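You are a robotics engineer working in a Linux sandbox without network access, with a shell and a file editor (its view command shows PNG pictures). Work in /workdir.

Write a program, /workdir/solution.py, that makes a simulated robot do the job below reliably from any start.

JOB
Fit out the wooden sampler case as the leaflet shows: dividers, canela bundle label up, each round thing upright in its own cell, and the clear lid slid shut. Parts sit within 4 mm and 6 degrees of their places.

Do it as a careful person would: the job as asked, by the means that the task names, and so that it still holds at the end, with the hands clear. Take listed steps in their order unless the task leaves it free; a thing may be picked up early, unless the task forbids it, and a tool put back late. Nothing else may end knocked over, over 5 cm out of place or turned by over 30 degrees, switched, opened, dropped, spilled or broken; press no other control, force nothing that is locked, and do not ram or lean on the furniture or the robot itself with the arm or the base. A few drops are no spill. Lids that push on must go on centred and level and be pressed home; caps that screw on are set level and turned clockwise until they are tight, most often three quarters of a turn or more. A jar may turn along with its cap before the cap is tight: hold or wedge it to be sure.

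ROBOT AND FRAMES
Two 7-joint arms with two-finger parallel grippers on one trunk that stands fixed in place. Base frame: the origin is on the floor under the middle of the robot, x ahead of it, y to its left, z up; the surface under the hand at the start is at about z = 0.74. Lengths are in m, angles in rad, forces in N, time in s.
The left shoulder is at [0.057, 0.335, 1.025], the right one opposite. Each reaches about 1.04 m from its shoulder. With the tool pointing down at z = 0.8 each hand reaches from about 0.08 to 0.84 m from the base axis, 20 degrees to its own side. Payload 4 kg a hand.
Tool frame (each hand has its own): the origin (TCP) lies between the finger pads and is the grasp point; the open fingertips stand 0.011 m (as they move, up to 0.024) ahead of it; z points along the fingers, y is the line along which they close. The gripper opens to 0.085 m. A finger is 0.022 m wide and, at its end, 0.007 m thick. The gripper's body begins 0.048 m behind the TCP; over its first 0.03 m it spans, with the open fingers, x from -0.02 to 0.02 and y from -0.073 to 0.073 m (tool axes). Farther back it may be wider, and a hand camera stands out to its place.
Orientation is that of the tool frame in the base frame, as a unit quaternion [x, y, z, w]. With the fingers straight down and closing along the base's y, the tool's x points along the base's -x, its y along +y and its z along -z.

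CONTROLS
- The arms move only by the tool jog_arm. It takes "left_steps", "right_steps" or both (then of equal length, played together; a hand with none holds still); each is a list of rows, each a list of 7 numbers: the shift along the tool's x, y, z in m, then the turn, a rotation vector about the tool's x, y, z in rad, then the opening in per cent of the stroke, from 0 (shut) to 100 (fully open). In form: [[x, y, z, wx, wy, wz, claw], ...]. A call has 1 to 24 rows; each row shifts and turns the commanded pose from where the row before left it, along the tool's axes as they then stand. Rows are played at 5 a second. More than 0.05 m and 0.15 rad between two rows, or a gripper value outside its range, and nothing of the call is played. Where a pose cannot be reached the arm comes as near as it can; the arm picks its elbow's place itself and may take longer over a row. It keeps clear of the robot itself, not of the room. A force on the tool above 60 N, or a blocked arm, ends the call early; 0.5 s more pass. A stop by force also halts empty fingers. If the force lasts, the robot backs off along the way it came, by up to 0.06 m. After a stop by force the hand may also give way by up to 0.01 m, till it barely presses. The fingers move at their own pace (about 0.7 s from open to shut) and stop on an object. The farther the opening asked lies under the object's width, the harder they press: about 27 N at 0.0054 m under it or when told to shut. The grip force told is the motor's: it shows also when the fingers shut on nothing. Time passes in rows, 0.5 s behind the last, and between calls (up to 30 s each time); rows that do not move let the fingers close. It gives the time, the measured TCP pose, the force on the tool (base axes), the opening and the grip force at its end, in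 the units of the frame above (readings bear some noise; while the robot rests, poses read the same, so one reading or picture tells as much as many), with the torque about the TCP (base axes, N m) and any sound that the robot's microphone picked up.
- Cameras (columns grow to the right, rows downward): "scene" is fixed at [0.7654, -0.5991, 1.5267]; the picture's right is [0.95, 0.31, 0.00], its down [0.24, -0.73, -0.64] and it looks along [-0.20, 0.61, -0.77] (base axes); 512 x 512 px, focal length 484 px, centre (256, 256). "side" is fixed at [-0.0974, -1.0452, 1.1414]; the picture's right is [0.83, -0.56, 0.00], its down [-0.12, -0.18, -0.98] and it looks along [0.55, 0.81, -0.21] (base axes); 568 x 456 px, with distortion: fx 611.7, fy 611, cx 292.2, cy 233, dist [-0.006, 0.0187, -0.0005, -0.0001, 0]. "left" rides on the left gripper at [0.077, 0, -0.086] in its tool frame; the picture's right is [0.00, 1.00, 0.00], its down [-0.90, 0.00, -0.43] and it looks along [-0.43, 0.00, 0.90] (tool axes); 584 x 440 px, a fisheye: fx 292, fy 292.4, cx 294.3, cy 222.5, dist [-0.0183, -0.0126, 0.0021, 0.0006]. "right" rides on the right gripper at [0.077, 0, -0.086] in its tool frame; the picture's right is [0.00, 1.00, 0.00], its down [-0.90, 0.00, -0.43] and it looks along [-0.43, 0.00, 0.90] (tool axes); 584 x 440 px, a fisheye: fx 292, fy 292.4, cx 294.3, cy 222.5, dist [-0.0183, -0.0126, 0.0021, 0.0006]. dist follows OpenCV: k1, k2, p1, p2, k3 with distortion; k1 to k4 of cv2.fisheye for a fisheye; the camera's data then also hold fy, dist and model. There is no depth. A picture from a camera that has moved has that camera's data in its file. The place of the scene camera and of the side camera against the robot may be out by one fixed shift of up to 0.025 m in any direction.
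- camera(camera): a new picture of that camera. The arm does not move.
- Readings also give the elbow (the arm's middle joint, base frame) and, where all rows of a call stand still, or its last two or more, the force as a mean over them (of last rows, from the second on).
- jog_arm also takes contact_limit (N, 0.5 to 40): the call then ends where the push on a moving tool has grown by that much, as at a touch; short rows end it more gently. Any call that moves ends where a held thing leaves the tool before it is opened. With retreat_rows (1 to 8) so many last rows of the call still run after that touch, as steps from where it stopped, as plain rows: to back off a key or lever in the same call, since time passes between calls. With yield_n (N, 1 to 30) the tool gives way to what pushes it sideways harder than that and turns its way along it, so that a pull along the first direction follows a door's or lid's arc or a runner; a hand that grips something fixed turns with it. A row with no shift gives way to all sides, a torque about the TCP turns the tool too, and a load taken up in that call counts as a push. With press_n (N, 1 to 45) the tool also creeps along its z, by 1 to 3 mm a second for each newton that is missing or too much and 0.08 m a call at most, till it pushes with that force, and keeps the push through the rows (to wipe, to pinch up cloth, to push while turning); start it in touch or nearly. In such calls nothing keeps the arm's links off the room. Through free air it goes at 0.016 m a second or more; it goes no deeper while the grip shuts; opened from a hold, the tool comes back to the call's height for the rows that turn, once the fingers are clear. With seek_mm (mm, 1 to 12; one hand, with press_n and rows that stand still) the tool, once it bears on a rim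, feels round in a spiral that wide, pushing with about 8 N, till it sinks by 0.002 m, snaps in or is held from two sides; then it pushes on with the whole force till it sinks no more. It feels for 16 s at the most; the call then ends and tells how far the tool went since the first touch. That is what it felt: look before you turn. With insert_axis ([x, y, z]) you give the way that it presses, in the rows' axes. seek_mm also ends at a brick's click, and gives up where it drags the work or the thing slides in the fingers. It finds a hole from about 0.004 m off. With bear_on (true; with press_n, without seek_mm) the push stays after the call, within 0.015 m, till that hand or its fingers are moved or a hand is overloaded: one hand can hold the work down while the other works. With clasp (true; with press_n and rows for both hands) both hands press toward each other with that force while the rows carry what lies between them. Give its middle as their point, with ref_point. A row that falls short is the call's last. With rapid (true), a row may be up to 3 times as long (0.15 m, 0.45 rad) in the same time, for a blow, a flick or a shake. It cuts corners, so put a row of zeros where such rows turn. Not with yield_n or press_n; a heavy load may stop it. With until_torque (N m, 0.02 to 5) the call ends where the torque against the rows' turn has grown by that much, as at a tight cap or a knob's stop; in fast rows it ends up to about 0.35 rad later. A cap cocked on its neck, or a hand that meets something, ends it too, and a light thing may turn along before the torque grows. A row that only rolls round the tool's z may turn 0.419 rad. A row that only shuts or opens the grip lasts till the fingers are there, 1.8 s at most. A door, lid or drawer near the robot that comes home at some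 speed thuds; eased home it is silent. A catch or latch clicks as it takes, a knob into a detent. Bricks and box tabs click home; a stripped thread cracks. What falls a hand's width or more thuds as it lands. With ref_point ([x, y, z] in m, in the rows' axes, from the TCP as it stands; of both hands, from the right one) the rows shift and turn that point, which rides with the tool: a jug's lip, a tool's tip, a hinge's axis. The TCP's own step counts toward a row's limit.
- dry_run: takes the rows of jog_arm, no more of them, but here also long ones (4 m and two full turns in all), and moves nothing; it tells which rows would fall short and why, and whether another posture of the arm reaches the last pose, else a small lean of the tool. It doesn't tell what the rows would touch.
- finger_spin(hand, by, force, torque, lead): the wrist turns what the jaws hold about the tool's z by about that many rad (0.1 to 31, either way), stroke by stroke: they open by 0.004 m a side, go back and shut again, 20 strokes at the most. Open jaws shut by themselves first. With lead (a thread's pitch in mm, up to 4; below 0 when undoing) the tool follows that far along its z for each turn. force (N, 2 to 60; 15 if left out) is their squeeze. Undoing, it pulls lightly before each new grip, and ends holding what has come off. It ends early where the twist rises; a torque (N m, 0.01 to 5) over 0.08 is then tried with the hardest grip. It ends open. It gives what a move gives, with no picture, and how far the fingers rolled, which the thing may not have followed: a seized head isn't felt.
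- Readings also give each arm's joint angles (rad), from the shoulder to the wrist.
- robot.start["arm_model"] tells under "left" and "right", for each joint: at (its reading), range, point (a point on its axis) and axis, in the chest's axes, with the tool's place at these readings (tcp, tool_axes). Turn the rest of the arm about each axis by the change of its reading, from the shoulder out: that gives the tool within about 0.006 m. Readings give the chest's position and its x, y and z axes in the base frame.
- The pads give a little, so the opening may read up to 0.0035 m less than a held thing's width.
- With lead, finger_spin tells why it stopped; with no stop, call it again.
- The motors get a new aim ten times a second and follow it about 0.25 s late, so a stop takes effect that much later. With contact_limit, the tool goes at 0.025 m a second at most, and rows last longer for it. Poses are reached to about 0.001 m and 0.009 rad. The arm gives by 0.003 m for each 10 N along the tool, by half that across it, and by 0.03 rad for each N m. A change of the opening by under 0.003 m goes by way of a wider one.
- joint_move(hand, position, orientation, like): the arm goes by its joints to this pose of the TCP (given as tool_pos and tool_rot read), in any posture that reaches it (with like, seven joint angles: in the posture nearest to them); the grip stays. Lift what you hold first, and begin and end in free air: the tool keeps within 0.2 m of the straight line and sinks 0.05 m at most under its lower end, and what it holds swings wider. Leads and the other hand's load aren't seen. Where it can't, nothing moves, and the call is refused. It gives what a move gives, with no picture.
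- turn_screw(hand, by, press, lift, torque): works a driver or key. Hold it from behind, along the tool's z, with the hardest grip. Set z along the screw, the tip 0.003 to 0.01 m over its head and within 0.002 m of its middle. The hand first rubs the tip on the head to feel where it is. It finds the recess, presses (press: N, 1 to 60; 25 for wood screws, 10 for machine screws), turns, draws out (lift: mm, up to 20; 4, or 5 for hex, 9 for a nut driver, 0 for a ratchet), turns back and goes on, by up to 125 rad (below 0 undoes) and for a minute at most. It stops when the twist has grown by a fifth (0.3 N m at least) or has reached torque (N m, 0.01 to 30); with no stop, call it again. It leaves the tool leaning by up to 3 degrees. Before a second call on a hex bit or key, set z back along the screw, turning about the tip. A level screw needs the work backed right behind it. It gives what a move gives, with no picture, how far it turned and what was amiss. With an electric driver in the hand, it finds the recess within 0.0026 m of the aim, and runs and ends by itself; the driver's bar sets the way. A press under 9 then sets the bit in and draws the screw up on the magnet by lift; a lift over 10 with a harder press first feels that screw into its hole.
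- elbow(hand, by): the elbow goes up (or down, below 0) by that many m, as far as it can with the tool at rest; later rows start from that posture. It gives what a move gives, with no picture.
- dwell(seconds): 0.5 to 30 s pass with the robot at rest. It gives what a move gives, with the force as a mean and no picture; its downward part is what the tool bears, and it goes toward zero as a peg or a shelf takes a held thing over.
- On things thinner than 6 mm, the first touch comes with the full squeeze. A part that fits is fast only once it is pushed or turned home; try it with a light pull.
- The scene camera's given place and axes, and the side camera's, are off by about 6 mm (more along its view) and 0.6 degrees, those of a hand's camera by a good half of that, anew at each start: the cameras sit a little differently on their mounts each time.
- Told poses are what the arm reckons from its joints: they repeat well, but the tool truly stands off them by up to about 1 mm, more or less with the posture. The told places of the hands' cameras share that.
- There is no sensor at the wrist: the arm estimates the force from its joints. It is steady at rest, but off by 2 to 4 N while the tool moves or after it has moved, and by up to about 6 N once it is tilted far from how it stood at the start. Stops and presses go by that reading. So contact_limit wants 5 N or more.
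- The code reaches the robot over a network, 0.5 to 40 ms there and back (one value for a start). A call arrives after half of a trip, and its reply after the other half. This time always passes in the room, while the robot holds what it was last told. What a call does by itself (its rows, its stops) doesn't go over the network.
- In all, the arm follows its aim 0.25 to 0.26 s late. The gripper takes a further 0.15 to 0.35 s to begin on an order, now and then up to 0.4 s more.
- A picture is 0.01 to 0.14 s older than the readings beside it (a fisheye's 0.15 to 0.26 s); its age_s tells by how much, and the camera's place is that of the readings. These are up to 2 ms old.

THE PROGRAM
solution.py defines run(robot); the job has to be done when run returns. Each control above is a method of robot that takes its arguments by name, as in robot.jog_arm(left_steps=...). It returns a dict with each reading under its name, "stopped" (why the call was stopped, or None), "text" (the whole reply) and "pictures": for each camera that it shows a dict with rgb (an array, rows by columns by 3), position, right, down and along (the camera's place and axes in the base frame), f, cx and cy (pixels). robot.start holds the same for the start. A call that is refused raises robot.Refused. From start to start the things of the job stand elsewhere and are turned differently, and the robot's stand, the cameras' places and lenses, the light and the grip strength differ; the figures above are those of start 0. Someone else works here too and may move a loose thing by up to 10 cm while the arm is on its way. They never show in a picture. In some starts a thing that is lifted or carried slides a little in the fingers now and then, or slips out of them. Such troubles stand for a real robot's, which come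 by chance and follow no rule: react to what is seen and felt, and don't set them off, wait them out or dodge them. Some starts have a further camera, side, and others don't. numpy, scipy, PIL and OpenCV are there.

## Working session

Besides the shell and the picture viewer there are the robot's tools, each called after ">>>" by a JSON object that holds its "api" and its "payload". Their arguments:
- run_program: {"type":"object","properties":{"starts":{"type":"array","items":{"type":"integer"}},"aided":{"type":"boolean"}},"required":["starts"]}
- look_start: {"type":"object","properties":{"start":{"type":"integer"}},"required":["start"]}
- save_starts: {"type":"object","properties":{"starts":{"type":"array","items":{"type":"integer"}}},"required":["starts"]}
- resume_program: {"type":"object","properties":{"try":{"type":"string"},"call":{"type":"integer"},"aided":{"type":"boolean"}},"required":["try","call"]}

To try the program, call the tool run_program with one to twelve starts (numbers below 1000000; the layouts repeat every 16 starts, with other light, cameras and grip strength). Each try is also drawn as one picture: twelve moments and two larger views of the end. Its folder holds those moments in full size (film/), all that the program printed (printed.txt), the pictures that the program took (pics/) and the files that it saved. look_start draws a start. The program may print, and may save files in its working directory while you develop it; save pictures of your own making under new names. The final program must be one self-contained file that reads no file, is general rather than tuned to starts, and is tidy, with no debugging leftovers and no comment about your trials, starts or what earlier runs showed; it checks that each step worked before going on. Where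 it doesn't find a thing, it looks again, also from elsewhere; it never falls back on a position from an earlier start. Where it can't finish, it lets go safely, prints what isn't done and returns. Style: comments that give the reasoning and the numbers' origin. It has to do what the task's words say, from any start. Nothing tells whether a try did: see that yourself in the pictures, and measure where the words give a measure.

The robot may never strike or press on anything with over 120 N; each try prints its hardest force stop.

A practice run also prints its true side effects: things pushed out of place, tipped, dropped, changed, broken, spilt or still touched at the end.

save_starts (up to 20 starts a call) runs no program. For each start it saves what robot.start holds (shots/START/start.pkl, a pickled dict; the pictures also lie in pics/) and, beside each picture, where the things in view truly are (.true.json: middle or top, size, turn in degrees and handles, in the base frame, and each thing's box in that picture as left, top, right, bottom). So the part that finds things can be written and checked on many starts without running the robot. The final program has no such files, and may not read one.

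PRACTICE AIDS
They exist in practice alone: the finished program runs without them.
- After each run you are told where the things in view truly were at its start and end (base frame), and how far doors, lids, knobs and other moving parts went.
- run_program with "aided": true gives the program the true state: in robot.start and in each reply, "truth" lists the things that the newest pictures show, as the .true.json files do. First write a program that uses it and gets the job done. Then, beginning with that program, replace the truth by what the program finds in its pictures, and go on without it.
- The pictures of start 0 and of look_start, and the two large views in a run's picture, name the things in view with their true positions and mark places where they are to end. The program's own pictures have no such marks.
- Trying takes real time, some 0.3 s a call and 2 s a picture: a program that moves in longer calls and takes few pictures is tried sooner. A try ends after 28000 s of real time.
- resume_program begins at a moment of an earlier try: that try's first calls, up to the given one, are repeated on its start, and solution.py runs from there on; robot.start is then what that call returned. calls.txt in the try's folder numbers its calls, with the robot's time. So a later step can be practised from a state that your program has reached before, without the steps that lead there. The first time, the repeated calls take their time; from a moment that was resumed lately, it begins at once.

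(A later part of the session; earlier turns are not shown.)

```bash
cd /workdir; cat src/b_fit.py; cat src/d_things.py
```

```text
# ---------------------------------------------------------------- fitting shapes to pictures

def freedoms(**spans):
    """Twists in a thing's own frame, one per freedom, each as long as the range to be searched."""
    return np.array([np.eye(6)[('x', 'y', 'z', 'roll', 'pitch', 'yaw').index(name)] * span
                     for name, span in spans.items()])


def fit(views, shape, T, twists, colour, covers=(), outer_only=True):
    """Move a shape within the twists' range until its edges lie on those in the views.

    Returns the pose and the share of its visible edges that the pictures bear out.
    """
    def outlines(reach):
        found = [Outline(v, shape, T, [v.hand, *covers], r, colour) for v, r in zip(views, reach)]
        return [o for o in found if o.count]

    # First by vote over a shrinking grid, which neighbouring edges cannot mislead ...
    scales = np.array([v.focal[0] / np.linalg.norm(apply(T, shape.middle) - v.eye) for v in views])
    extent = np.linalg.norm(twists[:, :3].sum(0)) + shape.radius * np.linalg.norm(twists[:, 3:].sum(0))
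    grid = np.array(list(itertools.product(np.linspace(-1, 1, 9 if len(twists) < 4 else 7), repeat=len(twists))))
    size = 1.0
    while size * extent * scales.max() > 3:
        votes = -0.05 * np.sum(grid ** 2, 1)
        seen = outlines(np.ceil(np.minimum(size * extent * scales, 70)) + 2)
        for o in seen:
            use = np.flatnonzero(o.outer | (not outer_only))
            use = use[::1 + len(use) * len(seen) // 400]
            if len(use):
                shifts = o.rates(T, twists * size)[use]
                blur = max(0.7, np.median(np.linalg.norm(shifts, axis=1)) / 7) / o.PITCH
                response = cv2.GaussianBlur(o.response[use] ** 2, (0, 1), blur) * np.sqrt(blur)
                index = np.clip((grid @ shifts.T - o.offsets[0]) / o.PITCH + 0.5, 0, len(o.offsets) - 1)
                votes += response[np.arange(len(use)), index.astype(int)].sum(1)
        T = T @ nudge(grid[votes.argmax()] @ twists * size)
        size /= 3
    # ... then by least squares, heeding stray edges less and less.
    agree = np.zeros(1)
    for within in (2.5, 1.5, 1.0):
        seen = outlines([5] * len(views))
        if not seen:
            break
        rates = np.concatenate([o.rates(T, twists) for o in seen])
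        offsets, weights = np.concatenate([o.found(within) for o in seen], 1)
        use = np.concatenate([o.outer | (not outer_only) for o in seen])
        if use.sum() < 6:
            break
        step = np.zeros(len(twists))
        for _ in range(4):
            w = use * weights / (1 + ((rates @ step - offsets) / (within / 2)) ** 2)
            step = np.linalg.solve(rates.T @ (rates * w[:, None]) + np.eye(len(twists)), rates.T @ (w * offsets))
        T = T @ nudge(step @ twists)
        agree = (weights * (np.abs(rates @ step - offsets) < 1.2))[use]
    return T, agree.mean()


class Overhead:
    """What the views show of a level plane, as a map over an area (x0, x1, y0, y1)."""

    CELL = 3 * MM

    def __init__(self, views, colour, height, area, known=()):
        self.xs, self.ys = np.arange(area[0], area[1], self.CELL), np.arange(area[2], area[3], self.CELL)
        plane = np.stack(np.broadcast_arrays(self.xs[:, None], self.ys[None], TABLE + height), -1)
        total = weight = np.zeros(plane.shape[:2])
        for view in views:
            pixels = view.project(plane)
            # Steep views count far more: they show tops, not sides.
            w = sample(view.free(known), pixels) * np.clip(unit(view.eye - plane)[..., 2], 0, 1) ** 4
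            total, weight = total + w * sample(view.likeness(colour), pixels), weight + w
        self.seen = np.float32(weight > 0.03)
        self.match = np.float32(total / np.maximum(weight, 0.03)) * self.seen

    def sweep(self, face, yaws, allowed=None):
        """Best (score, pose) for a patch of the face's outline that matches inside and not around."""
        half = int((face.radius + np.linalg.norm(face.middle[:2]) + 18 * MM) / self.CELL)
        steps = np.arange(-half, half + 1) * self.CELL
        square = np.stack(np.broadcast_arrays(steps[:, None], steps[None], face.middle[2]), -1)
        best = -1, None
        for yaw in yaws:
            turned = square @ pose(turn=yaw * UP)[:3, :3]
            A, b = face.planes[0]
            distance = (turned @ A[:-2].T - b[:-2]).max(-1)
            inside, around = (np.float32(m / m.sum()) for m in (distance < 0, np.abs(distance - 10 * MM) < 6 * MM))
            sums = [cv2.filter2D(image, -1, kernel, borderType=cv2.BORDER_CONSTANT) for image, kernel in
                    ((self.match, inside), (self.seen, inside), (self.match, around), (self.seen, around))]
            score = sums[0] / np.maximum(sums[1], 0.7) - sums[2] / np.maximum(sums[3], 0.3)
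            if allowed is not None:
                score = score * allowed(self.xs[:, None], self.ys[None])
            i, j = np.unravel_index(score.argmax(), score.shape)
            if score[i, j] > best[0]:
                best = score[i, j], flat(self.xs[i], self.ys[j], yaw)
        return best


class Trace:
    """Finds a convex thing that may lie any way, by breeding poses that the views bear out."""

    # Per round: the size of a change (mm), how many poses go on, and how many changes each one tries.
    ROUNDS = ((8, 200, 12), (6, 200, 12), (5, 150, 16), (4, 120, 16), (3, 100, 20), (2.5, 80, 20),
              (2, 60, 25), (1.5, 40, 30), (1, 24, 30), (0.7, 12, 40), (0.5, 6, 60))

    def __init__(self, views, shape, colour, area, masked, firm):
        """`masked` solids are cut out of the views; `firm` ones can't be entered and account for their own edges."""
        self.views, self.shape, self.area, self.firm = views, shape, area, firm
        self.random = np.random.default_rng(0)
        self.points, self.normals = shape.facets()
        half = np.ptp(shape.skin, axis=0) / 2
        # A turn by these angles moves the thing's far corners as much as a unit shift does.
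        self.scales = np.r_[1, 1, 1, 1.5 / np.sqrt(half @ half - half ** 2)]
        self.clues = []
        for view in views:
            # Mat and wood speak against a pose far more than a label or a glint does.
            own, ground = view.owned(colour), np.maximum(view.likeness(MAT), view.likeness(WOOD))
            near = 0.3 + 0.7 * cv2.dilate(cv2.blur(own, (3, 3)), np.ones((7, 7)))
            for pixel in (p for solid in firm for p in Outline(view, *solid).pixels):
                cv2.circle(near, np.int32(pixel + 0.5).tolist(), 3, 0.3, -1)
            usable = view.free(masked) * (self.outside(view.on_plane(view.pixels, TABLE)).max(-1) < 0)
            self.clues.append(np.dstack([own - (1 - own) * (0.12 + 0.4 * ground), near[..., None] * view.grain[..., 1:]])
                              * usable[..., None])

    def score(self, poses, clues):
        """For each pose, how well its face shows the colour and its edges lie along those seen."""
        edges, first, second = self.shape.edges
        crease, along = np.sum(first * second, 1) < 0.7, unit(np.cross(first, second))
        turned, places = poses[:, :3, :3].transpose(0, 2, 1), poses[:, None, :3, 3]
        faces, lines, directions = self.points @ turned + places, edges @ turned + places, along @ turned
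        total = 0
        for view, clue in zip(self.views, clues):
            eye = (view.eye - places) @ poses[:, :3, :3]
            shown = np.maximum(np.sum(unit(eye - self.points) * self.normals, 2), 0)
            # On average a convex thing shows a quarter of its surface.
            fill = np.sum(shown * sample(clue, view.project(faces))[..., 0], 1) / (len(self.points) / 4)
            a, b = (np.sum((eye - edges) * side, 2) > 0 for side in (first, second))
            weight = (a != b) + 0.6 * (a & b & crease)
            k = np.nonzero(weight)
            pixels = view.project(lines[k])
            x, y = unit(view.project(lines[k] + MM * directions[k]) - pixels).T
            hit = np.sum(sample(clue, pixels)[:, 1:] * np.c_[x * x - y * y, 2 * x * y], 1)
            total += 0.3 * fill + np.bincount(k[0], weight[k] * hit, len(poses)) / np.maximum(weight.sum(1), 1)
        # It can't lie in the table, in a firm solid or off the area; each mm beyond the first costs.
        wrong = [TABLE - faces[..., 2], self.outside(faces.mean(1))]
        wrong += [-shape.distance(apply(inv(T), faces[:, ::3])) for shape, T in self.firm]
        return total / len(self.views) - 0.05 * np.maximum(np.concatenate(wrong, 1).max(1) / MM - 1, 0)

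    def outside(self, points):
        return np.concatenate([self.area[[0, 2]] - points[..., :2], points[..., :2] - self.area[[1, 3]]], -1)

    def offspring(self, poses, size, count):
        """Random changes of each pose about the thing's middle; the first is no change."""
        shape = len(poses), count, 6
        twists = self.random.normal(size=shape) * self.random.random(shape) * self.scales * size
        twists[:, 0] = 0
        steps = stacked(Rotation.from_rotvec(twists[..., 3:].reshape(-1, 3)), self.shape.middle,
                        self.shape.middle + twists[..., :3].reshape(-1, 3))
        return poses[:, None] @ steps.reshape(*shape[:2], 4, 4)

    def breed(self, poses, rounds):
        for size, keep, count in rounds:
            clues = [cv2.GaussianBlur(clue, (0, 0), 0.3 + size / 2) * np.float32([1, 1 + size / 5, 1 + size / 5])
                     for clue in self.clues]
            poses = self.offspring(poses[np.argsort(-self.score(poses, clues))[:keep]], size * MM, count)
            scores = self.score(poses.reshape(-1, 4, 4), clues).reshape(-1, count)
            poses = poses[np.arange(len(poses)), scores.argmax(1)]
        return scores.max(), poses[scores.max(1).argmax()]

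    def anywhere(self):
        """(score, pose) of the best match in the area, lying on the table or on what stands there."""
        seeds = [np.zeros((0, 3))]
        for view, clue in zip(self.views, self.clues):
            pixels = np.argwhere(cv2.blur(clue[..., 0], (3, 3)) > 0.3)[:, ::-1]
            if len(pixels):
                seeds.append(view.on_plane(self.random.choice(pixels, 20000), TABLE + self.random.uniform(0, 0.06, (20000, 1))))
        seeds = np.concatenate(seeds)
        seeds = seeds[self.outside(seeds).max(1) < 0]
        if not len(seeds):
            return 0.0, None
        # A long thing can lie only as steeply as the case is high.
        steepest = min(np.pi / 2, 0.05 / np.ptp(self.shape.skin[:, 0]))
        turns = Rotation.from_euler('ZYX', self.random.uniform(-1, 1, (8000, 3)) * (np.pi, steepest, np.pi))
        return self.breed(stacked(turns, self.shape.middle, self.random.choice(seeds, 8000)), self.ROUNDS)

    def near(self, T):
        """(score, pose) of the best match within about 10 mm of a pose."""
        return self.breed(self.offspring(T[None], 6 * MM, 1000)[0], self.ROUNDS[4:])


# ---------------------------------------------------------------- the kit
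# Sizes (mm) were measured on the parts. The case's frame is that of the leaflet's view from above:
# x to the right, y to the back, z up from the table. The lid comes in over the low front wall.

REACHABLE = (0.15, 1.25, -0.75, 0.8)        # x0, x1, y0, y1: more than the arms can reach
FLOOR, RIB_TOP, LEDGE, RIM = 6 * MM, 27 * MM, 46 * MM, 56 * MM


def case_shape():
    prisms = [box(-102, 102, -84, 84, 0, 6), box(-102, 102, 75, 84, 0, 56), box(-102, 102, -84, -75, 0, 46)]
    for s in (-1, 1):       # side wall up to the ledge, the groove's outer cheek, the lip over the groove
        prisms += [box(s * 93, s * 102, -84, 84, 0, 46), box(s * 97.5, s * 102, -84, 84, 0, 56),
                   box(s * 93, s * 102, -63, 84, 50, 56)]
    # Of its inner edges only those of the rim stand out; the groove's and the floor's lie in shade.
    return Shape(prisms, bevel=0.3, trusted=lambda p: (np.abs(p[:, :2]) > (101, 83)).any(1) | (p[:, 2] > 55)
                 | ((p[:, 2] > 45) & (p[:, 1] < -74)))


CASE = case_shape()


def calibrate(groups, arms):
    """Find how each hand camera really sits, from the open pads and from the case.

    The pads tie the camera to the tool, the case's level rim of known size fixes its lean.
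    `groups` are [views, pose]: views between which the case did not move. Returns the misfit.
    """
    def settle(x):
        for arm, mount in zip(arms, x[:12].reshape(2, 6)):
            arm.mount[:] = mount
        return [T @ flat(*step, z=0) for (_, T), step in zip(groups, x[12:].reshape(-1, 3))]

    def misfits(x):
        poses = settle(x)
        # The task puts the cameras about 3.5 mm and 0.35 degrees off.
        return np.concatenate([(o.shift(o.view.tool if k is None else poses[k]) - offset) * weight
                               for o, k, offset, weight in edges] + [x[:12] / np.tile(np.repeat([3 * MM, 0.3 * DEG], 3), 2)])

    x = np.r_[arms[0].mount, arms[1].mount, np.zeros(3 * len(groups))]
    for within in (1.5, 1.0) if x.any() else (10, 6, 4, 2.5, 1.5, 1.0):
        edges = []
        for k, T in enumerate(settle(x)):
            for view in groups[k][0]:
                for o, key in ((Outline(view, CASE, T, [view.hand], 2 * within + 2, WOOD), k),
                               (Outline(view, OPEN_PADS, view.tool, (), 2 * within + 2, BLACK), None)):
                    if o.count:
                        offset, weight = o.found(within)
                        edges.append((o, key, offset, weight * o.outer))
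        solution = least_squares(misfits, x, loss='cauchy', f_scale=within / 2, x_scale=MM, max_nfev=6)
        x = solution.x
    for group, T in zip(groups, settle(x)):
        group[1] = T
    return solution.cost / sum(weight.sum() for *_, weight in edges)


class Hold:
    """How a part is held (mm): its width between the pads, how far the tips reach below its top,
    how far its middle lies toward the camera, and how far off its place it is let go."""

    def __init__(self, width, depth, ahead=0, release=(0, 0, 0)):
        self.width, self.depth, self.ahead = width * MM, depth * MM, ahead * MM
        self.release = pose(np.array(release) * MM)


class Sign:
    """Points on a part (mm) with their normals that tell which way up it lies: the pictures show
    edges there, or else a colour that isn't the part's, to a degree above `least`."""

    def __init__(self, points, normals, edges, least):
        self.points, self.normals, self.edges, self.least = np.array(points) * MM, np.array(normals), edges, least

    def evidence(self, views, T, colour, covers):
        """Above 0 if the sign is seen where a part at T has it, below 0 if it's missing, 0 if hidden."""
        points, normals = apply(T, self.points), self.normals @ T[:3, :3].T
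        total = weight = 0
        for view in views:
            pixels, sight = view.project(points), unit(view.eye - points)
            w = (np.clip(np.sum(sight * normals, 1) - 0.2, 0, 1) ** 2 * view.holds(pixels)
                 * ~hidden(view.eye, points + 3 * MM * sight, [view.hand, *covers], 0))
            image = view.grain[..., 0] if self.edges else 1 - view.owned(colour)
            total, weight = total + np.mean(w * (sample(image, pixels) - self.least)), weight + w.mean()
        return total / (weight + 0.03)


def rings(radii, z):
    return [(*point, z) for radius in radii for point in drum(radius, 0, 0, 16)[0]]


class Thing:
    """Something in the room: `face` is the level patch it is searched by, `look` the edges it is
    fitted by while it stands, `body` the prism it is traced and pinched by once it has fallen."""

    def __init__(self, name, shape, colour=None, face=None, look=None, place=None, period=np.pi,
                 hold=None, body=None, sign=None):
        self.name, self.shape, self.colour, self.hold, self.sign = name, shape, colour, hold, sign
        self.face = face and Shape([face])
        self.look = look or shape
        self.body = body and Shape([body], step=8, least=1 + bool(period), limbs=True)
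        self.place = place and pose((place[0] * MM, place[1] * MM, place[2] * MM), place[3] * DEG * UP)
        self.period = period        # the turn after which it looks the same; 0 for round things
        self.pose = None
        self.lost = False           # if so, its pose only tells where to begin looking
        self.fitted = False         # it has been seen in its place in the case

    @property
    def height(self):
        return self.shape.skin[:, 2].max()

    def turns(self):
        """The turns about its own axis that change nothing."""
        return [pose(turn=a * UP) for a in np.arange(0, 6.28, self.period or 7.5 * DEG)]

    def grips(self, tilt):
        """The tool in the thing's frame; a tilted pad's lower corner keeps to the hold's depth."""
        tips = (-self.hold.ahead, 0, self.height - self.hold.depth + 11 * MM * abs(np.sin(tilt)))
        grip = hand_pose(tips, 0, tilt) @ pose((0, 0, -fingertip(self.hold.width)))
        return [grip, pose(turn=np.pi * UP) @ grip] if self.period > np.pi else [grip]

    def slack(self, shift, turn):
        """The freedoms of a thing that stands on a level surface."""
        return freedoms(x=shift, y=shift, yaw=turn) if self.period else freedoms(x=shift, y=shift)


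def divider(name, length, place, notches=(), ahead=0, drop=0):
    """`notches` are the middles (x, z) of its half laps, which are 6 mm wide and 12 mm deep."""
    board = box(-length / 2, length / 2, -2, 2, 0, 24)
    points = [(x + a, y, z + b) for x, z in notches for a in (-2, 0, 2) for b in (-3, 0, 3) for y in (-2, 2)]
    sign = Sign(points, [(0, y / 2, 0) for _, y, _ in points], edges=True, least=0.5) if notches else None
    # The holder leaves the top 15 mm free for the fingers.
    return Thing(name, Shape([board], bevel=0.3, step=3, least=6), ((0.42, -0.16, -0.3), (0.1, 0.12, 0.5), 0.3),
                 place=place, hold=Hold(4, 13.5, ahead, (0, 0, drop)), body=board, sign=sign)


def pot(name, diameter, height, tint, cell, spread=(0.13, 0.13, 0.45), gloss=0.55, hollow=False):
    prism, depth = drum(diameter / 2, 0, height), 15
    rim = Shape([prism], bevel=0.8, step=2.5, trusted=lambda points: points[:, 2] > 1)
    # The burner has a hollow top; tins and tubs have a bottom of bare metal or card.
    sign = Sign(rings((11, 13), height), UP, True, 0.24) if hollow else Sign(rings((8, 14), 0), -UP, False, 0.45)
    # The cells leave no room for the fingers: the tips stop 1.5 mm above the dividers (30 mm),
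    # and the pot slides down the rest of the way between the pads.
    return Thing(name, Shape([prism], step=6), (tint, spread, gloss), prism, rim, (*cell, 6, 0), period=0,
                 hold=Hold(diameter, depth, release=(0, 0, 31.5 + depth - height - 6)),
                 body=drum(diameter / 2 - 0.3, 0, height, 24), sign=sign)


class Room:
    """What is known of the table and the things on it."""

    def __init__(self):
        self.arms = []
        self.area = np.array(REACHABLE)     # narrowed to the mat once that is seen
        self.walls = Thing('walls', None)
        self.case = Thing('case', CASE, WOOD, box(-102, 102, -84, 84, 0, 50), period=2 * np.pi)
        # The leaflet leans away on a stand; a wedge holds both. It is found by its bottom edge.
        wedge = Shape([([(-3, 0), (196, 0), (196, 270)], -213, 213)], step=20, axes=np.roll(np.eye(3), 1, 1))
        self.leaflet = Thing('leaflet', wedge, (tuple(GREY), (0.07, 0.07, 0.45), 0), box(-210, 210, 0, 24, 0, 1))
        block = box(-40, 40, -70, 70, 0, 17)
        self.holder = Thing('divider holder', Shape([block]), ((0.48, -0.02, -0.8), (0.12, 0.12, 0.45), 0), block)
        bar = box(-87.5, 87.5, -14.5, 14.5, 0, 34)
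        # Opposite the label, two bare bars show through the wrap.
        stripes = Sign([(x, y, 0) for x in range(-70, 71, 10) for y in (-11, -10, 10, 11)], -UP, False, 0.15)
        self.bundle = Thing('canela bundle', Shape([bar], bevel=3), ((0.29, 0.09, 0), (0.09, 0.07, 0.35), 0), bar,
                            place=(0, 58, 6, 0), hold=Hold(29, 21, release=(0, -15, 0.5)), body=bar, sign=stripes)
        # In the order of the leaflet, which is also that of their slots in the holder.
        self.dividers = [divider('plain long divider', 185, (0, 37.2, 6, 0), drop=24.5),
                         divider('slotted long divider', 185, (0, -20.4, 6, 0), [(-31.6, 18), (31.6, 18)]),
                         divider('left short divider', 109, (-31.6, -20, 6, 90), [(0, 6)], ahead=18),
                         divider('right short divider', 109, (31.6, -20, 6, 90), [(0, 6)], ahead=18)]
        self.pots = [pot('copal tin', 38, 33, (-0.54, 0.34, 0.1), (-63.3, 8.5)),
                     pot('mirra tin', 38, 33, (0.38, -1.05, 0.1), (0, 8.5), spread=(0.11, 0.25, 0.45), gloss=0.65),
                     pot('rosa tin', 38, 33, (0.85, 0.42, -0.25), (63.3, 8.5), spread=(0.13, 0.09, 0.45)),
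                     pot('champa tub', 36, 37, (-0.22, -0.17, 0.3), (-63.3, -48.5), spread=(0.08, 0.08, 0.35), gloss=0.1),
                     pot('clay burner', 40, 30, (0.8, -0.28, -0.55), (0, -48.5), spread=(0.09, 0.09, 0.6), gloss=0.1, hollow=True),
                     pot('pino tub', 36, 37, (0.68, 0.75, -0.4), (63.3, -48.5), gloss=0.15)]
        # The clear plate barely shows, so the lid is followed by its handle, which is its origin.
        handle = box(-35, 35, -7.5, 7.5, 2.5, 18.5)
        self.lid = Thing('lid', Shape([handle, box(-96, 96, -7.5, 150.5, 0, 2.5)]), ((0.52, -0.14, -0.3), (0.13, 0.13, 0.55), 0),
                         handle, Shape([handle], bevel=2, step=2), place=(0, -75.5, 46, 0), period=2 * np.pi,
                         hold=Hold(15, 14), body=handle)
        self.parts = [self.bundle, *self.dividers, *self.pots, self.lid]
        self.things = [self.walls, self.leaflet, self.case, self.holder, *self.parts]

    def solids(self, *skip):
        return [(t.shape, t.pose) for t in self.things if t.pose is not None and not t.lost and t not in skip]

    def clearance(self, points, *skip):
        """The least distance from the points to any known thing, up to 30 mm."""
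        least = 30 * MM
        for shape, T in self.solids(*skip):
            local = apply(inv(T), points)
            near = local[np.linalg.norm(local - shape.middle, axis=1) < shape.radius + least]
            if len(near):
                least = min(least, shape.distance(near).min())
        return least

    def map_table(self, views):
        """The green mat covers the table, and the room's walls rise at its left and far edges."""
        mat = Overhead(views, MAT, 0, REACHABLE)
        green = mat.match > 0.35
        rows, columns = (np.flatnonzero(count > 0.3 * count.max()) for count in (green.sum(1), green.sum(0)))
        self.area = np.r_[mat.xs[rows[[0, -1]]], mat.ys[columns[[0, -1]]]]
        far, left = self.area[[1, 3]] / MM
        self.walls.shape = Shape([box(0, 1500, left, 1200, 0, 900), box(far, 1500, -1200, 1200, 0, 900)], step=500)
        self.walls.pose = flat(0, 0)

    def search(self, thing, views, yaws=None, skip=()):
        """The best match for a thing anywhere on the table that other things don't account for."""
        if yaws is None:
            yaws = np.arange(0, 180, 6) * DEG if thing.period else [0]
        plane = Overhead(views, thing.colour, thing.face.skin[:, 2].max(), self.area + (-0.02, 0, -0.02, 0),
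                         self.solids(thing, self.walls, *skip))
        return plane.sweep(thing.face, yaws)

    def refit(self, thing, views, T, twists, outer_only=True):
        return fit(views, thing.look, T, twists, thing.colour, self.solids(thing, self.walls, self.lid), outer_only)

    def find(self, thing, views):
        """Search the table for a thing that stands on it. Returns its pose or None."""
        carried = self.inside(thing)
        score, T = self.search(thing, views, skip=carried)
        if score < 0.25:
            return None
        if thing.pose is not None:
            T = nearest(T, thing.pose, thing.period and np.pi)
        T, agree = fit(views, thing.look, T, thing.slack(15 * MM, 7 * DEG), thing.colour,
                       self.solids(thing, self.walls, self.lid, *carried))
        return T if agree > 0.3 else None

    def trace(self, part, views, reach):
        """(score, pose) of a fallen part within reach of where it was last, or (0, None) if it isn't seen."""
        # All but the pots are pale brown, as are the floor and the bare table, so only pots are
        # looked for beside the mat; they are also the ones that roll.
        area = self.area + ((0, 0, 0, 0) if part.period else (-0.04, 0.04, -0.2, 0.04))
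        area = np.clip(part.pose[[0, 0, 1, 1], 3] + reach * np.array([-1, 1, -1, 1]), area[[0, 0, 2, 2]], area[[1, 1, 3, 3]])
        alike = [(t.body, t.pose) for t in self.parts if part.period and t.period and t is not part and not t.lost]
        firm = [(t.shape, t.pose) for t in (self.case, self.holder)]
        score, T = Trace(views, part.body, part.colour, area, alike, firm).anywhere()
        # Where there is none, the best match scores up to 0.5 for a board and 0.3 for a pot.
        return (score, T) if score > (0.55 if part.period else 0.35) else (0, None)

    def right_way_up(self, part, views, T):
        """Of the poses in which the part fills the same space as at T, the one that its sign bears out."""
        middle = pose(part.body.middle)
        rolls = np.arange(0, 360, 90 if part is self.bundle else 180) * DEG
        options = [T @ middle @ pose(turn=(roll, 0, 0)) @ inv(middle) for roll in rolls]
        # Where the sign can't be seen, upright is the likeliest.
        return max(options, key=lambda T: 0.01 * T[2, 2] + (
            part.sign.evidence(views, T, part.colour, self.solids(part, self.walls, self.lid)) if part.sign else 0))

    def rested(self, part, T):
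        """T, set level if it is within 9 degrees and 4 mm of lying flat on the mat or in the case."""
        axes = np.r_[T[:3, :3].T, -T[:3, :3].T]
        upward = axes[axes[:, 2].argmax()] if part.period or abs(T[2, 2]) > 0.7 else unit(UP - T[2, 2] * T[:3, 2])
        middle = pose(apply(T, part.body.middle))
        level = middle @ pose(turn=np.cross(upward, UP)) @ inv(middle) @ T
        foot = apply(level, part.shape.skin)[:, 2].min() - TABLE
        x, y = np.abs(apply(inv(self.case.pose), middle[:3, 3])[:2])
        ground = 0 if x > 102 * MM or y > 84 * MM else FLOOR
        return lifted(level, ground - foot) if upward[2] > np.cos(9 * DEG) and abs(foot - ground) < 4 * MM else T

    def inside(self, thing):
        """The parts that stand in the case or in the holder."""
        if thing.pose is None or thing not in (self.case, self.holder):
            return []
        bounds = thing.shape.skin.max(0)[:2]
        return [p for p in self.parts if p.pose is not None and all(p is not arm.load for arm in self.arms)
                and np.all(np.abs(apply(inv(thing.pose), p.pose[:3, 3])[:2]) < bounds)]

    def put(self, thing, T):
        """Note a thing's pose; what stands in it goes along."""
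        for part in self.inside(thing):
            part.pose = T @ inv(thing.pose) @ part.pose
        thing.pose = T

    def fill_holder(self, views):
        """The four slots are 36 mm apart and 9 mm deep; the long dividers show which end is which."""
        def standing(T):
            return [T @ pose((0, (54 - 36 * k) * MM, 8 * MM)) for k in range(4)]

        def support(T):
            return sum(fit(views, d.look, slot, freedoms(y=2 * MM), d.colour)[1]
                       for d, slot in zip(self.dividers[:2], standing(T)))

        self.holder.pose = max((self.holder.pose @ turn for turn in self.holder.turns()), key=support)
        for part, slot in zip(self.dividers, standing(self.holder.pose)):
            part.pose = slot

    def plate_contrast(self, views, T):
        """How much greyer the mat is just inside than just outside the rim of a lid plate at T."""
        along = np.linspace(0.1, 0.9, 30)[:, None]
        corners = np.array([(-96, -7.5, 2), (-96, 150.5, 2), (96, 150.5, 2), (96, -7.5, 2)]) * MM
        steps = []
        for view, (a, b) in itertools.product(views, zip(corners, corners[1:])):
            inward = unit(np.cross(b - a, UP))
            pixels = view.project(apply(T, np.array([a + along * (b - a) + k * MM * inward for k in (3, 5, -3, -5)])))
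            tint = sample(view.tint, pixels) @ np.float32([0.7, 0.5, 0.3])
            clear = sample(view.free(self.solids(self.lid, self.walls)), pixels).min(0) > 0.9
            steps += list((tint[:2].mean(0) - tint[2:].mean(0))[clear])
        return np.mean(np.clip(steps, -0.1, 0.1)) if len(steps) > 20 else 0.0


def nearest(T, other, period):
    """T, turned about its own axis by whole periods (freely if 0) to come closest to the other."""
    turn = yaw_of(inv(T) @ other)
    return T @ pose(turn=(turn - wrap(turn, period) if period else turn) * UP)
```

```bash
cd /workdir; cat src/e_plan.py; cat src/f_job.py
```

```text
# ---------------------------------------------------------------- choosing hand and grip

TILTS = np.array([0, 10, -10, 20, -20]) * DEG
SPARE = 16 * MM             # how much wider than a part the fingers come down over it
LID_TRAVEL = 146 * MM       # from the nose on the ledge, 8 mm short of the lips, to shut


class Way:
    """One way to carry a part: the arm, the tool in the part's frame, the part's turn at the pick,
    the hand's lean there, and where the part is let go in the case's frame."""

    def __init__(self, cost, arm, grip, turn, lean, spot):
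        self.cost, self.arm, self.grip, self.turn, self.lean, self.spot = cost, arm, grip, turn, lean, spot

    def pick(self, part):
        return leaning(part.pose @ self.turn @ self.grip, self.lean, part.hold.width)


def leaning(T, lean, opening):
    """The tool, leant sideways about its fingertips."""
    tips = pose((0, 0, fingertip(opening)))
    return T @ tips @ pose(turn=(lean, 0, 0)) @ inv(tips)


def burden(arm, T, opening, *skip):
    """What it costs to come down to a pose: the arm's strain and the lack of room for the hand."""
    strain = arm.strain(lifted(T, 0.06))
    apart = min(np.linalg.norm(T[:2, 3] - other.berth[:2, 3]) for other in arm.room.arms if other is not arm)
    if strain == np.inf or apart < 0.27 or arm.room.clearance(apply(T, WRIST.skin), *skip) < 10 * MM:
        return np.inf
    gap = arm.room.clearance(apply(T, fingers(opening).skin), *skip)
    return strain + 3 * MM / gap if gap > 0.3 * MM else np.inf


def best_pick(arm, part, grip):
    """(cost, turn, lean) of the easiest way to take a part with this grip."""
    # A light part rights itself between the pads, so a hand at its limit may lean a little.
    for leans in ([0], [-3 * DEG, 3 * DEG], [-6 * DEG, 6 * DEG]):
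        options = [(burden(arm, leaning(part.pose @ turn @ grip, lean, part.hold.width), part.hold.width + SPARE, part)
                    + 20 * abs(lean), turn, lean) for turn in part.turns()[::1 if part.period else 2] for lean in leans]
        best = min(options, key=lambda option: option[0])
        if best[0] < np.inf:
            break
    return best


def best_spot(arm, part, grip):
    """(cost, pose in the case's frame) of the easiest way to set a part in with this grip."""
    case, opening = arm.room.case.pose, part.hold.width + 2 * MM
    options = []
    # In a corner cell the outer finger needs the pot a little toward the middle of the case.
    inward = -unit(np.sign(part.place[:3, 3] - (0, 8.5 * MM, 0)) * (1, 1, 0))
    for shift, turn in itertools.product([0] if part.period else [0, 1 * MM, 2 * MM], part.turns()):
        spot = pose(shift * inward) @ part.hold.release @ part.place @ turn
        cost = burden(arm, case @ spot @ grip, opening, part) + shift / MM
        if part is arm.room.lid:
            spot = pose((0, -LID_TRAVEL, 0)) @ spot
            cost = max(cost, burden(arm, case @ spot @ grip, opening, part))
            if arm.room.clearance(apply(case @ spot, part.shape.skin), arm.room.case, *arm.room.parts) < 5 * MM:
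                cost = np.inf
        options.append((cost, spot))
    return min(options, key=lambda option: option[0])


def choose(room, part, placing=True):
    """The easiest way to take a part and, if `placing`, to bring it to its place; or None."""
    best = None
    for tilt, arm in itertools.product(TILTS, room.arms):
        if best and best.cost < 6 * abs(tilt):
            break
        for grip in part.grips(tilt):
            pick, turn, lean = best_pick(arm, part, grip)
            if pick < np.inf:
                place, spot = best_spot(arm, part, grip) if placing else (0, None)
                cost = pick + place + 6 * abs(tilt)
                if cost < (best.cost if best else np.inf):
                    best = Way(cost, arm, grip, turn, lean, spot)
    return best


# ---------------------------------------------------------------- moving the case

COMFORT = 7.5               # a way that costs more than this is worth moving the case for
FOOTPRINT = Shape([box(-102, 102, -84, 84, 0, 56)], step=12)


def between(start, end, count=8):
    """Poses of the case on the way from start to end: first it is shifted, then turned on the spot."""
    turn = wrap(yaw_of(end) - yaw_of(start))
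    shifted = [flat(*(start[:2, 3] + u * (end - start)[:2, 3]), yaw_of(start)) for u in np.linspace(0, 1, count)[1:]]
    return shifted + [flat(*end[:2, 3], yaw_of(start) + u * turn) for u in np.linspace(0, 1, 2 * count)[1:]]


def swept(path, points):
    """The least distance between the points and the case as it goes along a path."""
    return FOOTPRINT.distance(np.concatenate([apply(inv(T), points) for T in path])).min()


def in_the_way(room, path):
    """The things that the case would come closer to than 12 mm, unless they are that close already."""
    things = [t for t in room.things if t.pose is not None and t not in (room.case, room.walls, *room.inside(room.case))]
    skins = [apply(t.pose, t.shape.skin[t.shape.skin[:, 2] < RIM]) for t in things]
    return [t for t, skin in zip(things, skins)
            if swept(path, skin) < min(12 * MM, swept([room.case.pose], skin) - 3 * MM) or swept(path[-1:], skin) < 8 * MM]


def on_mat(room, points, margin):
    return np.all(points[:, :2] > room.area[[0, 2]] + margin) and np.all(points[:, :2] < room.area[[1, 3]] - margin)


def better_site(room, part, cost):
    """A pose to which the case can be dragged and where the part goes in with more ease, or None."""
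    start, poses = room.case.pose, [t.pose for t in room.things]
    picks = [(6 * abs(tilt) + best_pick(arm, part, grip)[0], arm, grip)
             for tilt in TILTS for arm in room.arms for grip in part.grips(tilt)]
    picks = [pick for pick in sorted(picks, key=lambda pick: pick[0])[:5] if pick[0] < cost]
    # Both arms work best about 0.55 m ahead, between the shoulders.
    spots = [start[:2, 3] + (x, y) for x in np.arange(-10, 6) * 0.02 for y in np.arange(-5, 6) * 0.025]
    spots.sort(key=lambda p: 0.4 * np.linalg.norm(p - start[:2, 3]) + max(0.05, np.linalg.norm(p - (0.55, 0.02))))
    best, limit = None, cost - 1.5
    for turn in sorted(np.arange(-150, 181, 30) * DEG, key=abs) if picks else ():
        # Round things in the way can be set aside; try the best site for each number of them.
        sites = {}
        for site in (flat(*spot, yaw_of(start) + turn) for spot in spots):
            if on_mat(room, apply(site, FOOTPRINT.skin), 5 * MM):
                blocking = in_the_way(room, between(start, site))
                if set(blocking) <= set(room.pots):
                    sites.setdefault(len(blocking), (site, blocking))
                    if not blocking:
                        break
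        for site, blocking in sites.values():
            for pot in blocking:
                pot.pose = None
            room.put(room.case, site)
            cost = min(pick + best_spot(arm, part, grip)[0] for pick, arm, grip in picks) + len(blocking) + abs(turn)
            for thing, T in zip(room.things, poses):
                thing.pose = T
            if cost < limit:
                best, limit = site, cost
        if best is not None and limit < picks[0][0] + 6:
            break
    return best


def free_spot(arm, path=()):
    """The nearest pose on the mat for what the arm holds, clear of all else and of the case's path."""
    room, part = arm.room, arm.load
    spots = [flat(x, y, yaw_of(part.pose) + turn) for x in np.arange(*room.area[:2], 0.025)
             for y in np.arange(*room.area[2:], 0.025) for turn in (0, -np.pi / 2, np.pi / 2)]
    for spot in sorted(spots, key=lambda T: np.linalg.norm(T[:2, 3] - part.pose[:2, 3]) + 0.1 * abs(yaw_of(inv(T) @ part.pose))):
        skin, tool = apply(spot, part.shape.skin), spot @ inv(arm.grasp)
        if (on_mat(room, skin, 20 * MM) and arm.strain(lifted(tool, 0.06)) < 1 and swept([room.case.pose, *path], skin) > 40 * MM
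                and room.clearance(skin, part) > 28 * MM and burden(arm, tool, part.hold.width + SPARE, part) < 1.5):
            return spot
    raise Setback(f'no free place for the {part.name}')


def best_drag(room, end):
    """(arm, tool in the case's frame) for dragging the case to a pose by its rim, or None."""
    case, options = room.case, []
    # Midway along a side wall or the back wall; 12 mm down, the tips stay above all that is inside.
    holds = [(97.5, 0, 90), (97.5, 0, -90), (-97.5, 0, 90), (-97.5, 0, -90), (0, 79.5, 0), (0, 79.5, 180)]
    for arm, (x, y, azimuth), tilt in itertools.product(room.arms, holds, TILTS[:3]):
        grip = hand_pose((x * MM, y * MM, 44 * MM + 11 * MM * abs(np.sin(tilt))), azimuth * DEG, tilt)
        grip = grip @ pose((0, 0, -fingertip(9 * MM)))
        cost = max(burden(arm, T @ grip, 9 * MM + SPARE, case, *room.inside(case))
                   for T in [case.pose, *between(case.pose, end, 4)])
        options.append((cost + 6 * abs(tilt), arm, grip))
    cost, arm, grip = min(options, key=lambda option: option[0])
    return (arm, grip) if cost < np.inf else None


# ---------------------------------------------------------------- the job

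class Job:
    def __init__(self, robot):
        self.robot, self.room = robot, Room()
        self.right, self.left = self.room.arms = [Arm(robot, side, self.room) for side in ('right', 'left')]

    # ------------------------------------------------------------ looking

    def park(self, arm):
        if np.linalg.norm(arm.lack(arm.berth)[:3]) > 0.02:
            arm.travel(arm.berth)

    def engage(self, arm):
        self.park(self.left if arm is self.right else self.right)
        return arm

    def survey(self):
        """Pictures of the whole table from 0.3 m above it; each camera looks back under its hand."""
        views = []
        for arm, x, y, azimuth in ((self.right, 0.56, -0.2, 90), (self.left, 0.56, 0.28, -90),
                                   (self.left, 0.55, 0.28, 0), (self.right, 0.58, -0.05, 0)):
            if len(views) == 3:
                self.engage(arm)
            arm.travel(hand_pose((x, y, 1.05), azimuth * DEG), claw=STROKE)
            arm.straighten()
            arm.run([], rest=2)
            views.append(arm.look())
        return views

    def take_stock(self):
        room = self.room
        views = [View(self.robot.start['pictures'][arm.side], arm.tool, arm.mount, fingers(STROKE)) for arm in room.arms]
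        views += self.survey()
        room.map_table(views)
        group = [views, room.find(room.case, views)]
        calibrate([group], room.arms)
        room.case.pose = group[1]
        room.map_table(views)
        room.leaflet.pose = room.search(room.leaflet, views, np.arange(-99, -80, 1.5) * DEG)[1]
        room.holder.pose = room.find(room.holder, views)
        room.fill_holder(views)
        for part in (*room.pots, room.bundle, room.lid):
            part.pose = room.find(part, views)
        room.lid.pose = max((room.lid.pose @ pose(turn=a * UP) for a in (0, np.pi)),
                            key=lambda T: room.plate_contrast(views, T))
        self.study_case(group)

    def vantage(self, thing, height, offsets, arms=None):
        """Bring a camera over one of the offsets (m, in the thing's frame) and take a picture."""
        options = [(arm, thing.pose @ hand_pose((*offset, height), azimuth) @ pose((-0.04, 0, 0)))
                   for arm in arms or self.room.arms for offset in offsets for azimuth in np.arange(12) * 30 * DEG]
        arm, T = min(options, key=lambda option: burden(*option, STROKE) + 0.5 * np.linalg.norm(option[0].lack(option[1])[:3]))
        self.engage(arm).travel(T, claw=STROKE)
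        return arm.look()

    def study_case(self, group):
        """Close pictures by both hands: they tell the case's front from its back and calibrate the cameras."""
        room, case, ways = self.room, self.room.case, []
        for arm in room.arms:
            views = [self.vantage(case, 0.13, [(0, -0.06), (0, 0.06)], [arm])]
            self.watch(case, views[0])
            ways.append([(views, *room.refit(case, views, case.pose @ pose(turn=a * UP), case.slack(8 * MM, 3 * DEG), False))
                         for a in (0, np.pi)])
        print('case', np.round([[f[2] for f in w] for w in ways], 2).tolist())
        groups = [[views, T] for views, T, _ in max(zip(*ways), key=lambda fits: sum(f[2] for f in fits))]
        group[1] = nearest(group[1], groups[0][1], np.pi)
        print('misfit', calibrate([group, *groups], room.arms))
        case.pose = groups[-1][1]

    def watch(self, thing, view):
        """Note where a thing stands now. Returns how far that is from where it was thought to be."""
        T, agree = self.room.refit(thing, [view], thing.pose, thing.slack(8 * MM, 4 * DEG), thing is not self.room.case)
        note('watch', thing, T, agree)
        if agree < 0.6:
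            T = self.room.find(thing, [view]) if thing.face else None
            if T is None:
                raise Setback(f'the {thing.name} is not where it was')
        moved = np.linalg.norm(apply(T, thing.shape.skin) - apply(thing.pose, thing.shape.skin), axis=1).max()
        self.room.put(thing, T)
        return moved

    def check_load(self, arm, view):
        """Measure whether the load has slid along the pads. Returns how far."""
        part = arm.load
        if arm.opening < part.hold.width - 3.5 * MM:
            raise Setback(f'the {part.name} has slipped out')
        seen = part.pose @ arm.bias
        same, still = fit([view], part.marks, seen, freedoms(x=0.3 * MM, z=0.3 * MM), part.colour)
        T, agree = fit([view], part.marks, seen, freedoms(x=4 * MM, z=11 * MM), part.colour)
        T = T @ inv(arm.bias)
        note('load%.2f' % still, part, T, agree)
        slid = np.linalg.norm(T[:3, 3] - part.pose[:3, 3])
        if slid < 2.5 * MM or agree < still + 0.1:
            return 0.0
        part.pose, arm.grasp = T, inv(arm.tool) @ T
        return slid

    # ------------------------------------------------------------ taking and setting down

    def fetch(self, part, placing=True):
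        hold = part.hold
        for _ in range(4):
            way = choose(self.room, part, placing)
            if way is None:
                raise Setback(f'no hand can reach the {part.name}')
            arm = self.engage(way.arm)
            arm.travel(lifted(way.pick(part), hold.depth + 25 * MM), claw=hold.width + SPARE)
            if self.watch(part, arm.look()) < 10 * MM:
                break
        goal = way.pick(part)
        arm.settle(lifted(goal, hold.depth + 4 * MM))
        if arm.descend(goal) > 2 * MM:
            raise Setback(f'the fingers met something above the {part.name}')
        arm.grip(0)
        if not hold.width - 3.5 * MM < arm.opening < hold.width + 2 * MM:
            raise Setback(f'the {part.name} is not in the fingers')
        # The pads centre the part and square it; along them it stays where it stood.
        arm.load, arm.grasp = part, inv(way.grip)
        arm.grasp[[0, 2], 3] = (inv(arm.tool) @ part.pose)[[0, 2], 3]
        arm.rise(3 * MM, rest=2)
        seen, agree = fit([arm.look()], part.marks, part.pose, freedoms(x=2 * MM, z=2 * MM), part.colour)
        note('bias', part, seen, agree)
        arm.bias = inv(part.pose) @ seen
        arm.rise(17 * MM)
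        return way

    def over(self, arm, spot, foot):
        """The tool pose that holds the load over a spot in the case's frame, its foot so high over the table."""
        return lifted(self.room.case.pose @ spot, foot - spot[2, 3]) @ inv(arm.grasp)

    def hover(self, arm, spot, foot):
        """Hold the load over a spot, until a picture finds the case and the load where they were."""
        for _ in range(4):
            arm.settle(self.over(arm, spot, foot))
            view = arm.look()
            if self.watch(self.room.case, view) + self.check_load(arm, view) < 3 * MM:
                return arm.settle(self.over(arm, spot, foot))
        raise Setback(f'the case or the {arm.load.name} does not hold still')

    def carry(self, arm, spot):
        arm.travel(self.over(arm, spot, 75 * MM))
        self.hover(arm, spot, 75 * MM)

    def sink(self, arm, spot, foot):
        if arm.descend(self.over(arm, spot, foot)) > 2 * MM:
            raise Setback(f'the {arm.load.name} met something on its way into the case')

    def let_go(self, arm, T):
        part = arm.load
        arm.grip(part.hold.width + 2.5 * MM)
        arm.load, part.pose = None, T

    def withdraw(self, arm):
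        arm.move(arm.above(arm.aim, 0.065), rest=2, pace=0.3)

    def put_down(self, arm, path=()):
        """Stand the load on a free place of the mat."""
        spot = free_spot(arm, path)
        arm.travel(lifted(spot, 40 * MM) @ inv(arm.grasp))
        arm.descend(spot @ inv(arm.grasp))
        self.let_go(arm, spot)
        self.withdraw(arm)

    def rub(self, arm, down, radius):
        """Circle the hand, pressed down by so much, so that what it bears on finds its notch."""
        base = arm.aim
        ring = [pose((r * np.cos(a), r * np.sin(a), -down)) @ base
                for a, r in zip(np.arange(20) * np.pi / 4, np.minimum(np.linspace(0.5, 1.5, 20), 1) * radius)]
        arm.run([*ring, lifted(base, -down), base])

    def bed(self, arm, goal):
        """Press down to the goal, rubbing where it sticks. Returns how far above it the tool stays."""
        for radius in (1.5 * MM, 2.5 * MM, None):
            # The arm gives 0.3 mm a newton, so 3 mm beyond the goal make a firm touch.
            arm.descend(lifted(goal, -3 * MM), limit=8, pace=0.07)
            high = -arm.lack(goal)[2]
            note('bed', self.room.case, self.room.case.pose, high / MM)
            if high < 2.5 * MM or not radius:
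                return high
            self.rub(arm, 2 * MM, radius)

    # ------------------------------------------------------------ the steps of the leaflet

    def set_bundle(self, way):
        """The fingers need room behind the bundle, so it is set down short and pushed to the back."""
        arm, spot, case, bundle = way.arm, way.spot, self.room.case, self.room.bundle
        self.carry(arm, spot)
        self.sink(arm, spot, 33 * MM)
        self.hover(arm, spot, 33 * MM)
        arm.descend(self.over(arm, spot, spot[2, 3]))
        self.let_go(arm, lifted(case.pose @ spot, FLOOR - spot[2, 3]))
        self.withdraw(arm)

        def tool(y):
            # The open fingers' edges, 11 mm from the TCP, bear on its face, 14.5 mm from its middle.
            return case.pose @ hand_pose((0, y - 25.5 * MM, 12 * MM + fingertip(STROKE)), azimuth)

        costs = []
        for azimuth in (np.pi / 2, -np.pi / 2):
            costs.append((burden(arm, tool(bundle.place[1, 3]), STROKE, bundle), azimuth))
        azimuth = min(costs)[1]
        arm.travel(lifted(tool(spot[1, 3] - 7 * MM), 0.055), claw=STROKE)
        self.watch(case, arm.look())
        arm.settle(lifted(tool(spot[1, 3] - 7 * MM), 0.055))
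        arm.descend(tool(spot[1, 3] - 7 * MM))
        arm.move(arm.onward(arm.lack(tool(bundle.place[1, 3]))), pace=0.05, rest=1)
        arm.move(tool(bundle.place[1, 3] - 5 * MM))
        bundle.pose = case.pose @ nearest(bundle.place, spot, np.pi)
        self.withdraw(arm)

    def set_long(self, way):
        """It is only 1 mm shorter than the case is wide, so it goes in askew and centres itself as it is squared."""
        arm, spot, case, part = way.arm, way.spot, self.room.case, way.arm.load
        askew = min((spot @ pose(turn=a * DEG * UP) for a in (15, -15)),
                    key=lambda T: burden(arm, self.over(arm, T, 43 * MM), part.hold.width, part))
        self.carry(arm, askew)
        self.sink(arm, askew, 43 * MM)        # 3 mm above the bundle, 3 mm below the groove
        arm.move(arm.onward(arm.lack(self.over(arm, spot, 43 * MM)) * (0, 0, 0, 0, 0, 1)), pace=0.25)
        self.sink(arm, spot, 31 * MM)
        self.hover(arm, spot, 31 * MM)
        place = case.pose @ nearest(part.place, spot, np.pi)
        if spot[2, 3] < RIB_TOP:
            self.bed(arm, self.over(arm, spot, FLOOR))
            self.let_go(arm, place)
        else:
            # There is no room for a finger between it and the bundle: it slides down between the pads.
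            self.let_go(arm, place)
            self.rub(arm, 0, 2.5 * MM)
            self.tamp(arm, part, way.grip)
        self.withdraw(arm)

    def tamp(self, arm, part, grip):
        """Press a divider home with the shut fingertips, which also tells how high it stands."""
        # 3.5 mm to the front, so that the rear finger clears the bundle.
        place = self.room.case.pose @ pose((0, -3.5 * MM, 0)) @ inv(self.room.case.pose) @ part.pose
        goal = lifted(place @ grip, part.hold.depth)
        arm.rise(arm.lack(goal)[2] + 28 * MM)
        arm.move(lifted(goal, 28 * MM), claw=0, rest=2)
        arm.settle(lifted(goal, 28 * MM))
        return self.bed(arm, goal)

    def set_short(self, way):
        """It has 1 mm of play between the front wall and the plain divider, so it goes down along the wall."""
        arm, spot, case, part = way.arm, way.spot, self.room.case, way.arm.load
        clear = pose((0, 4 * MM, 0)) @ spot
        self.carry(arm, clear)
        self.sink(arm, clear, 34 * MM)
        self.hover(arm, clear, 34 * MM)
        arm.settle(self.over(arm, pose((0, -1 * MM, 0)) @ spot, 34 * MM), pace=0.05)
        self.bed(arm, self.over(arm, spot, FLOOR))
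        self.let_go(arm, case.pose @ spot)
        self.withdraw(arm)

    def set_pot(self, way):
        arm, spot = way.arm, way.spot
        self.carry(arm, spot)
        self.sink(arm, spot, 33 * MM)
        self.hover(arm, spot, 33 * MM)
        arm.descend(self.over(arm, spot, spot[2, 3]))
        self.let_go(arm, lifted(self.room.case.pose @ spot, FLOOR - spot[2, 3]))
        self.withdraw(arm)

    def set_lid(self, way):
        arm, spot, case, lid = way.arm, way.spot, self.room.case, self.room.lid
        # Over its shut place the camera has the whole case in view.
        self.carry(arm, pose((0, 0.8 * LID_TRAVEL, 0)) @ spot)
        arm.move(self.over(arm, spot, 62 * MM), rest=2, pace=0.5)
        self.check_load(arm, arm.look())
        arm.settle(self.over(arm, spot, 62 * MM))
        arm.descend(self.over(arm, spot, LEDGE + 0.3 * MM))
        self.check_load(arm, arm.look())
        arm.settle(self.over(arm, spot, LEDGE + 0.3 * MM))
        for stretch in (25 * MM, 50 * MM, 60 * MM, 14 * MM, 4 * MM):
            short = arm.press(case.pose[:3, 1] * stretch)
            view = arm.look()
            note('pushed', lid, lid.pose, short / MM)
            self.watch(case, view)
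            self.check_load(arm, view)
        self.let_go(arm, case.pose @ lid.place)
        self.withdraw(arm)

    def drag_case(self, end):
        """One pull by the rim; the case stays on the table, so nothing in it can fall."""
        room, case = self.room, self.room.case
        plan = best_drag(room, end)
        if plan is None:
            raise Setback('no hand can move the case')
        arm, grip = plan
        self.engage(arm).travel(lifted(case.pose @ grip, 45 * MM), claw=9 * MM + SPARE)
        arm.straighten()
        arm.run([], rest=2)
        if self.watch(case, arm.look()) > 15 * MM:
            return
        arm.settle(lifted(case.pose @ grip, 16 * MM))
        if arm.descend(case.pose @ grip) > 2 * MM:
            raise Setback('the fingers met something above the rim of the case')
        arm.grip(0)
        held = inv(case.pose) @ arm.aim
        arm.run([T @ held for T in glide(case.pose, end, pace=0.2)], rest=1)
        note('dragged', case, end, arm.opening / MM)
        room.put(case, end)
        arm.grip(9 * MM + SPARE)
        arm.rise(45 * MM, rest=2)
        self.watch(case, arm.look())

    def move_case(self, site):
        """Shift the case to the site, then turn it there, a quarter turn at most for each grip."""
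        case = self.room.case
        path = between(case.pose, site)
        for pot in in_the_way(self.room, path):
            self.put_down(self.fetch(pot, placing=False).arm, path)
        for _ in range(8):
            turn = wrap(yaw_of(site) - yaw_of(case.pose))
            if np.linalg.norm(site[:2, 3] - case.pose[:2, 3]) > 12 * MM:
                self.drag_case(flat(*site[:2, 3], yaw_of(case.pose)))
            elif abs(turn) > 6 * DEG:
                self.drag_case(flat(*site[:2, 3], yaw_of(case.pose) + turn / np.ceil(abs(turn) / (95 * DEG))))
            else:
                return

    def install(self, part):
        room = self.room
        way = choose(room, part)
        if way is None or way.cost > COMFORT:
            site = better_site(room, part, way.cost if way else np.inf)
            print(part.name, way and round(way.cost, 1), 'site', site is not None and np.round([*site[:2, 3], yaw_of(site) / DEG], 2))
            if site is not None:
                self.move_case(site)
        step = (self.set_bundle if part is room.bundle else self.set_lid if part is room.lid else
                self.set_pot if part in room.pots else self.set_long if part in room.dividers[:2] else self.set_short)
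        way = self.fetch(part)
        step(way)
        view = way.arm.look()
        self.watch(room.case, view)
        try:
            self.watch(part, view)
        except Setback as e:
            print(e)


def note(what, thing, T, value):
    pass


def run(robot):
    job = Job(robot)
    job.take_stock()
    for part in job.room.parts:
        job.install(part)
    for arm in job.room.arms:
        job.park(arm)
```

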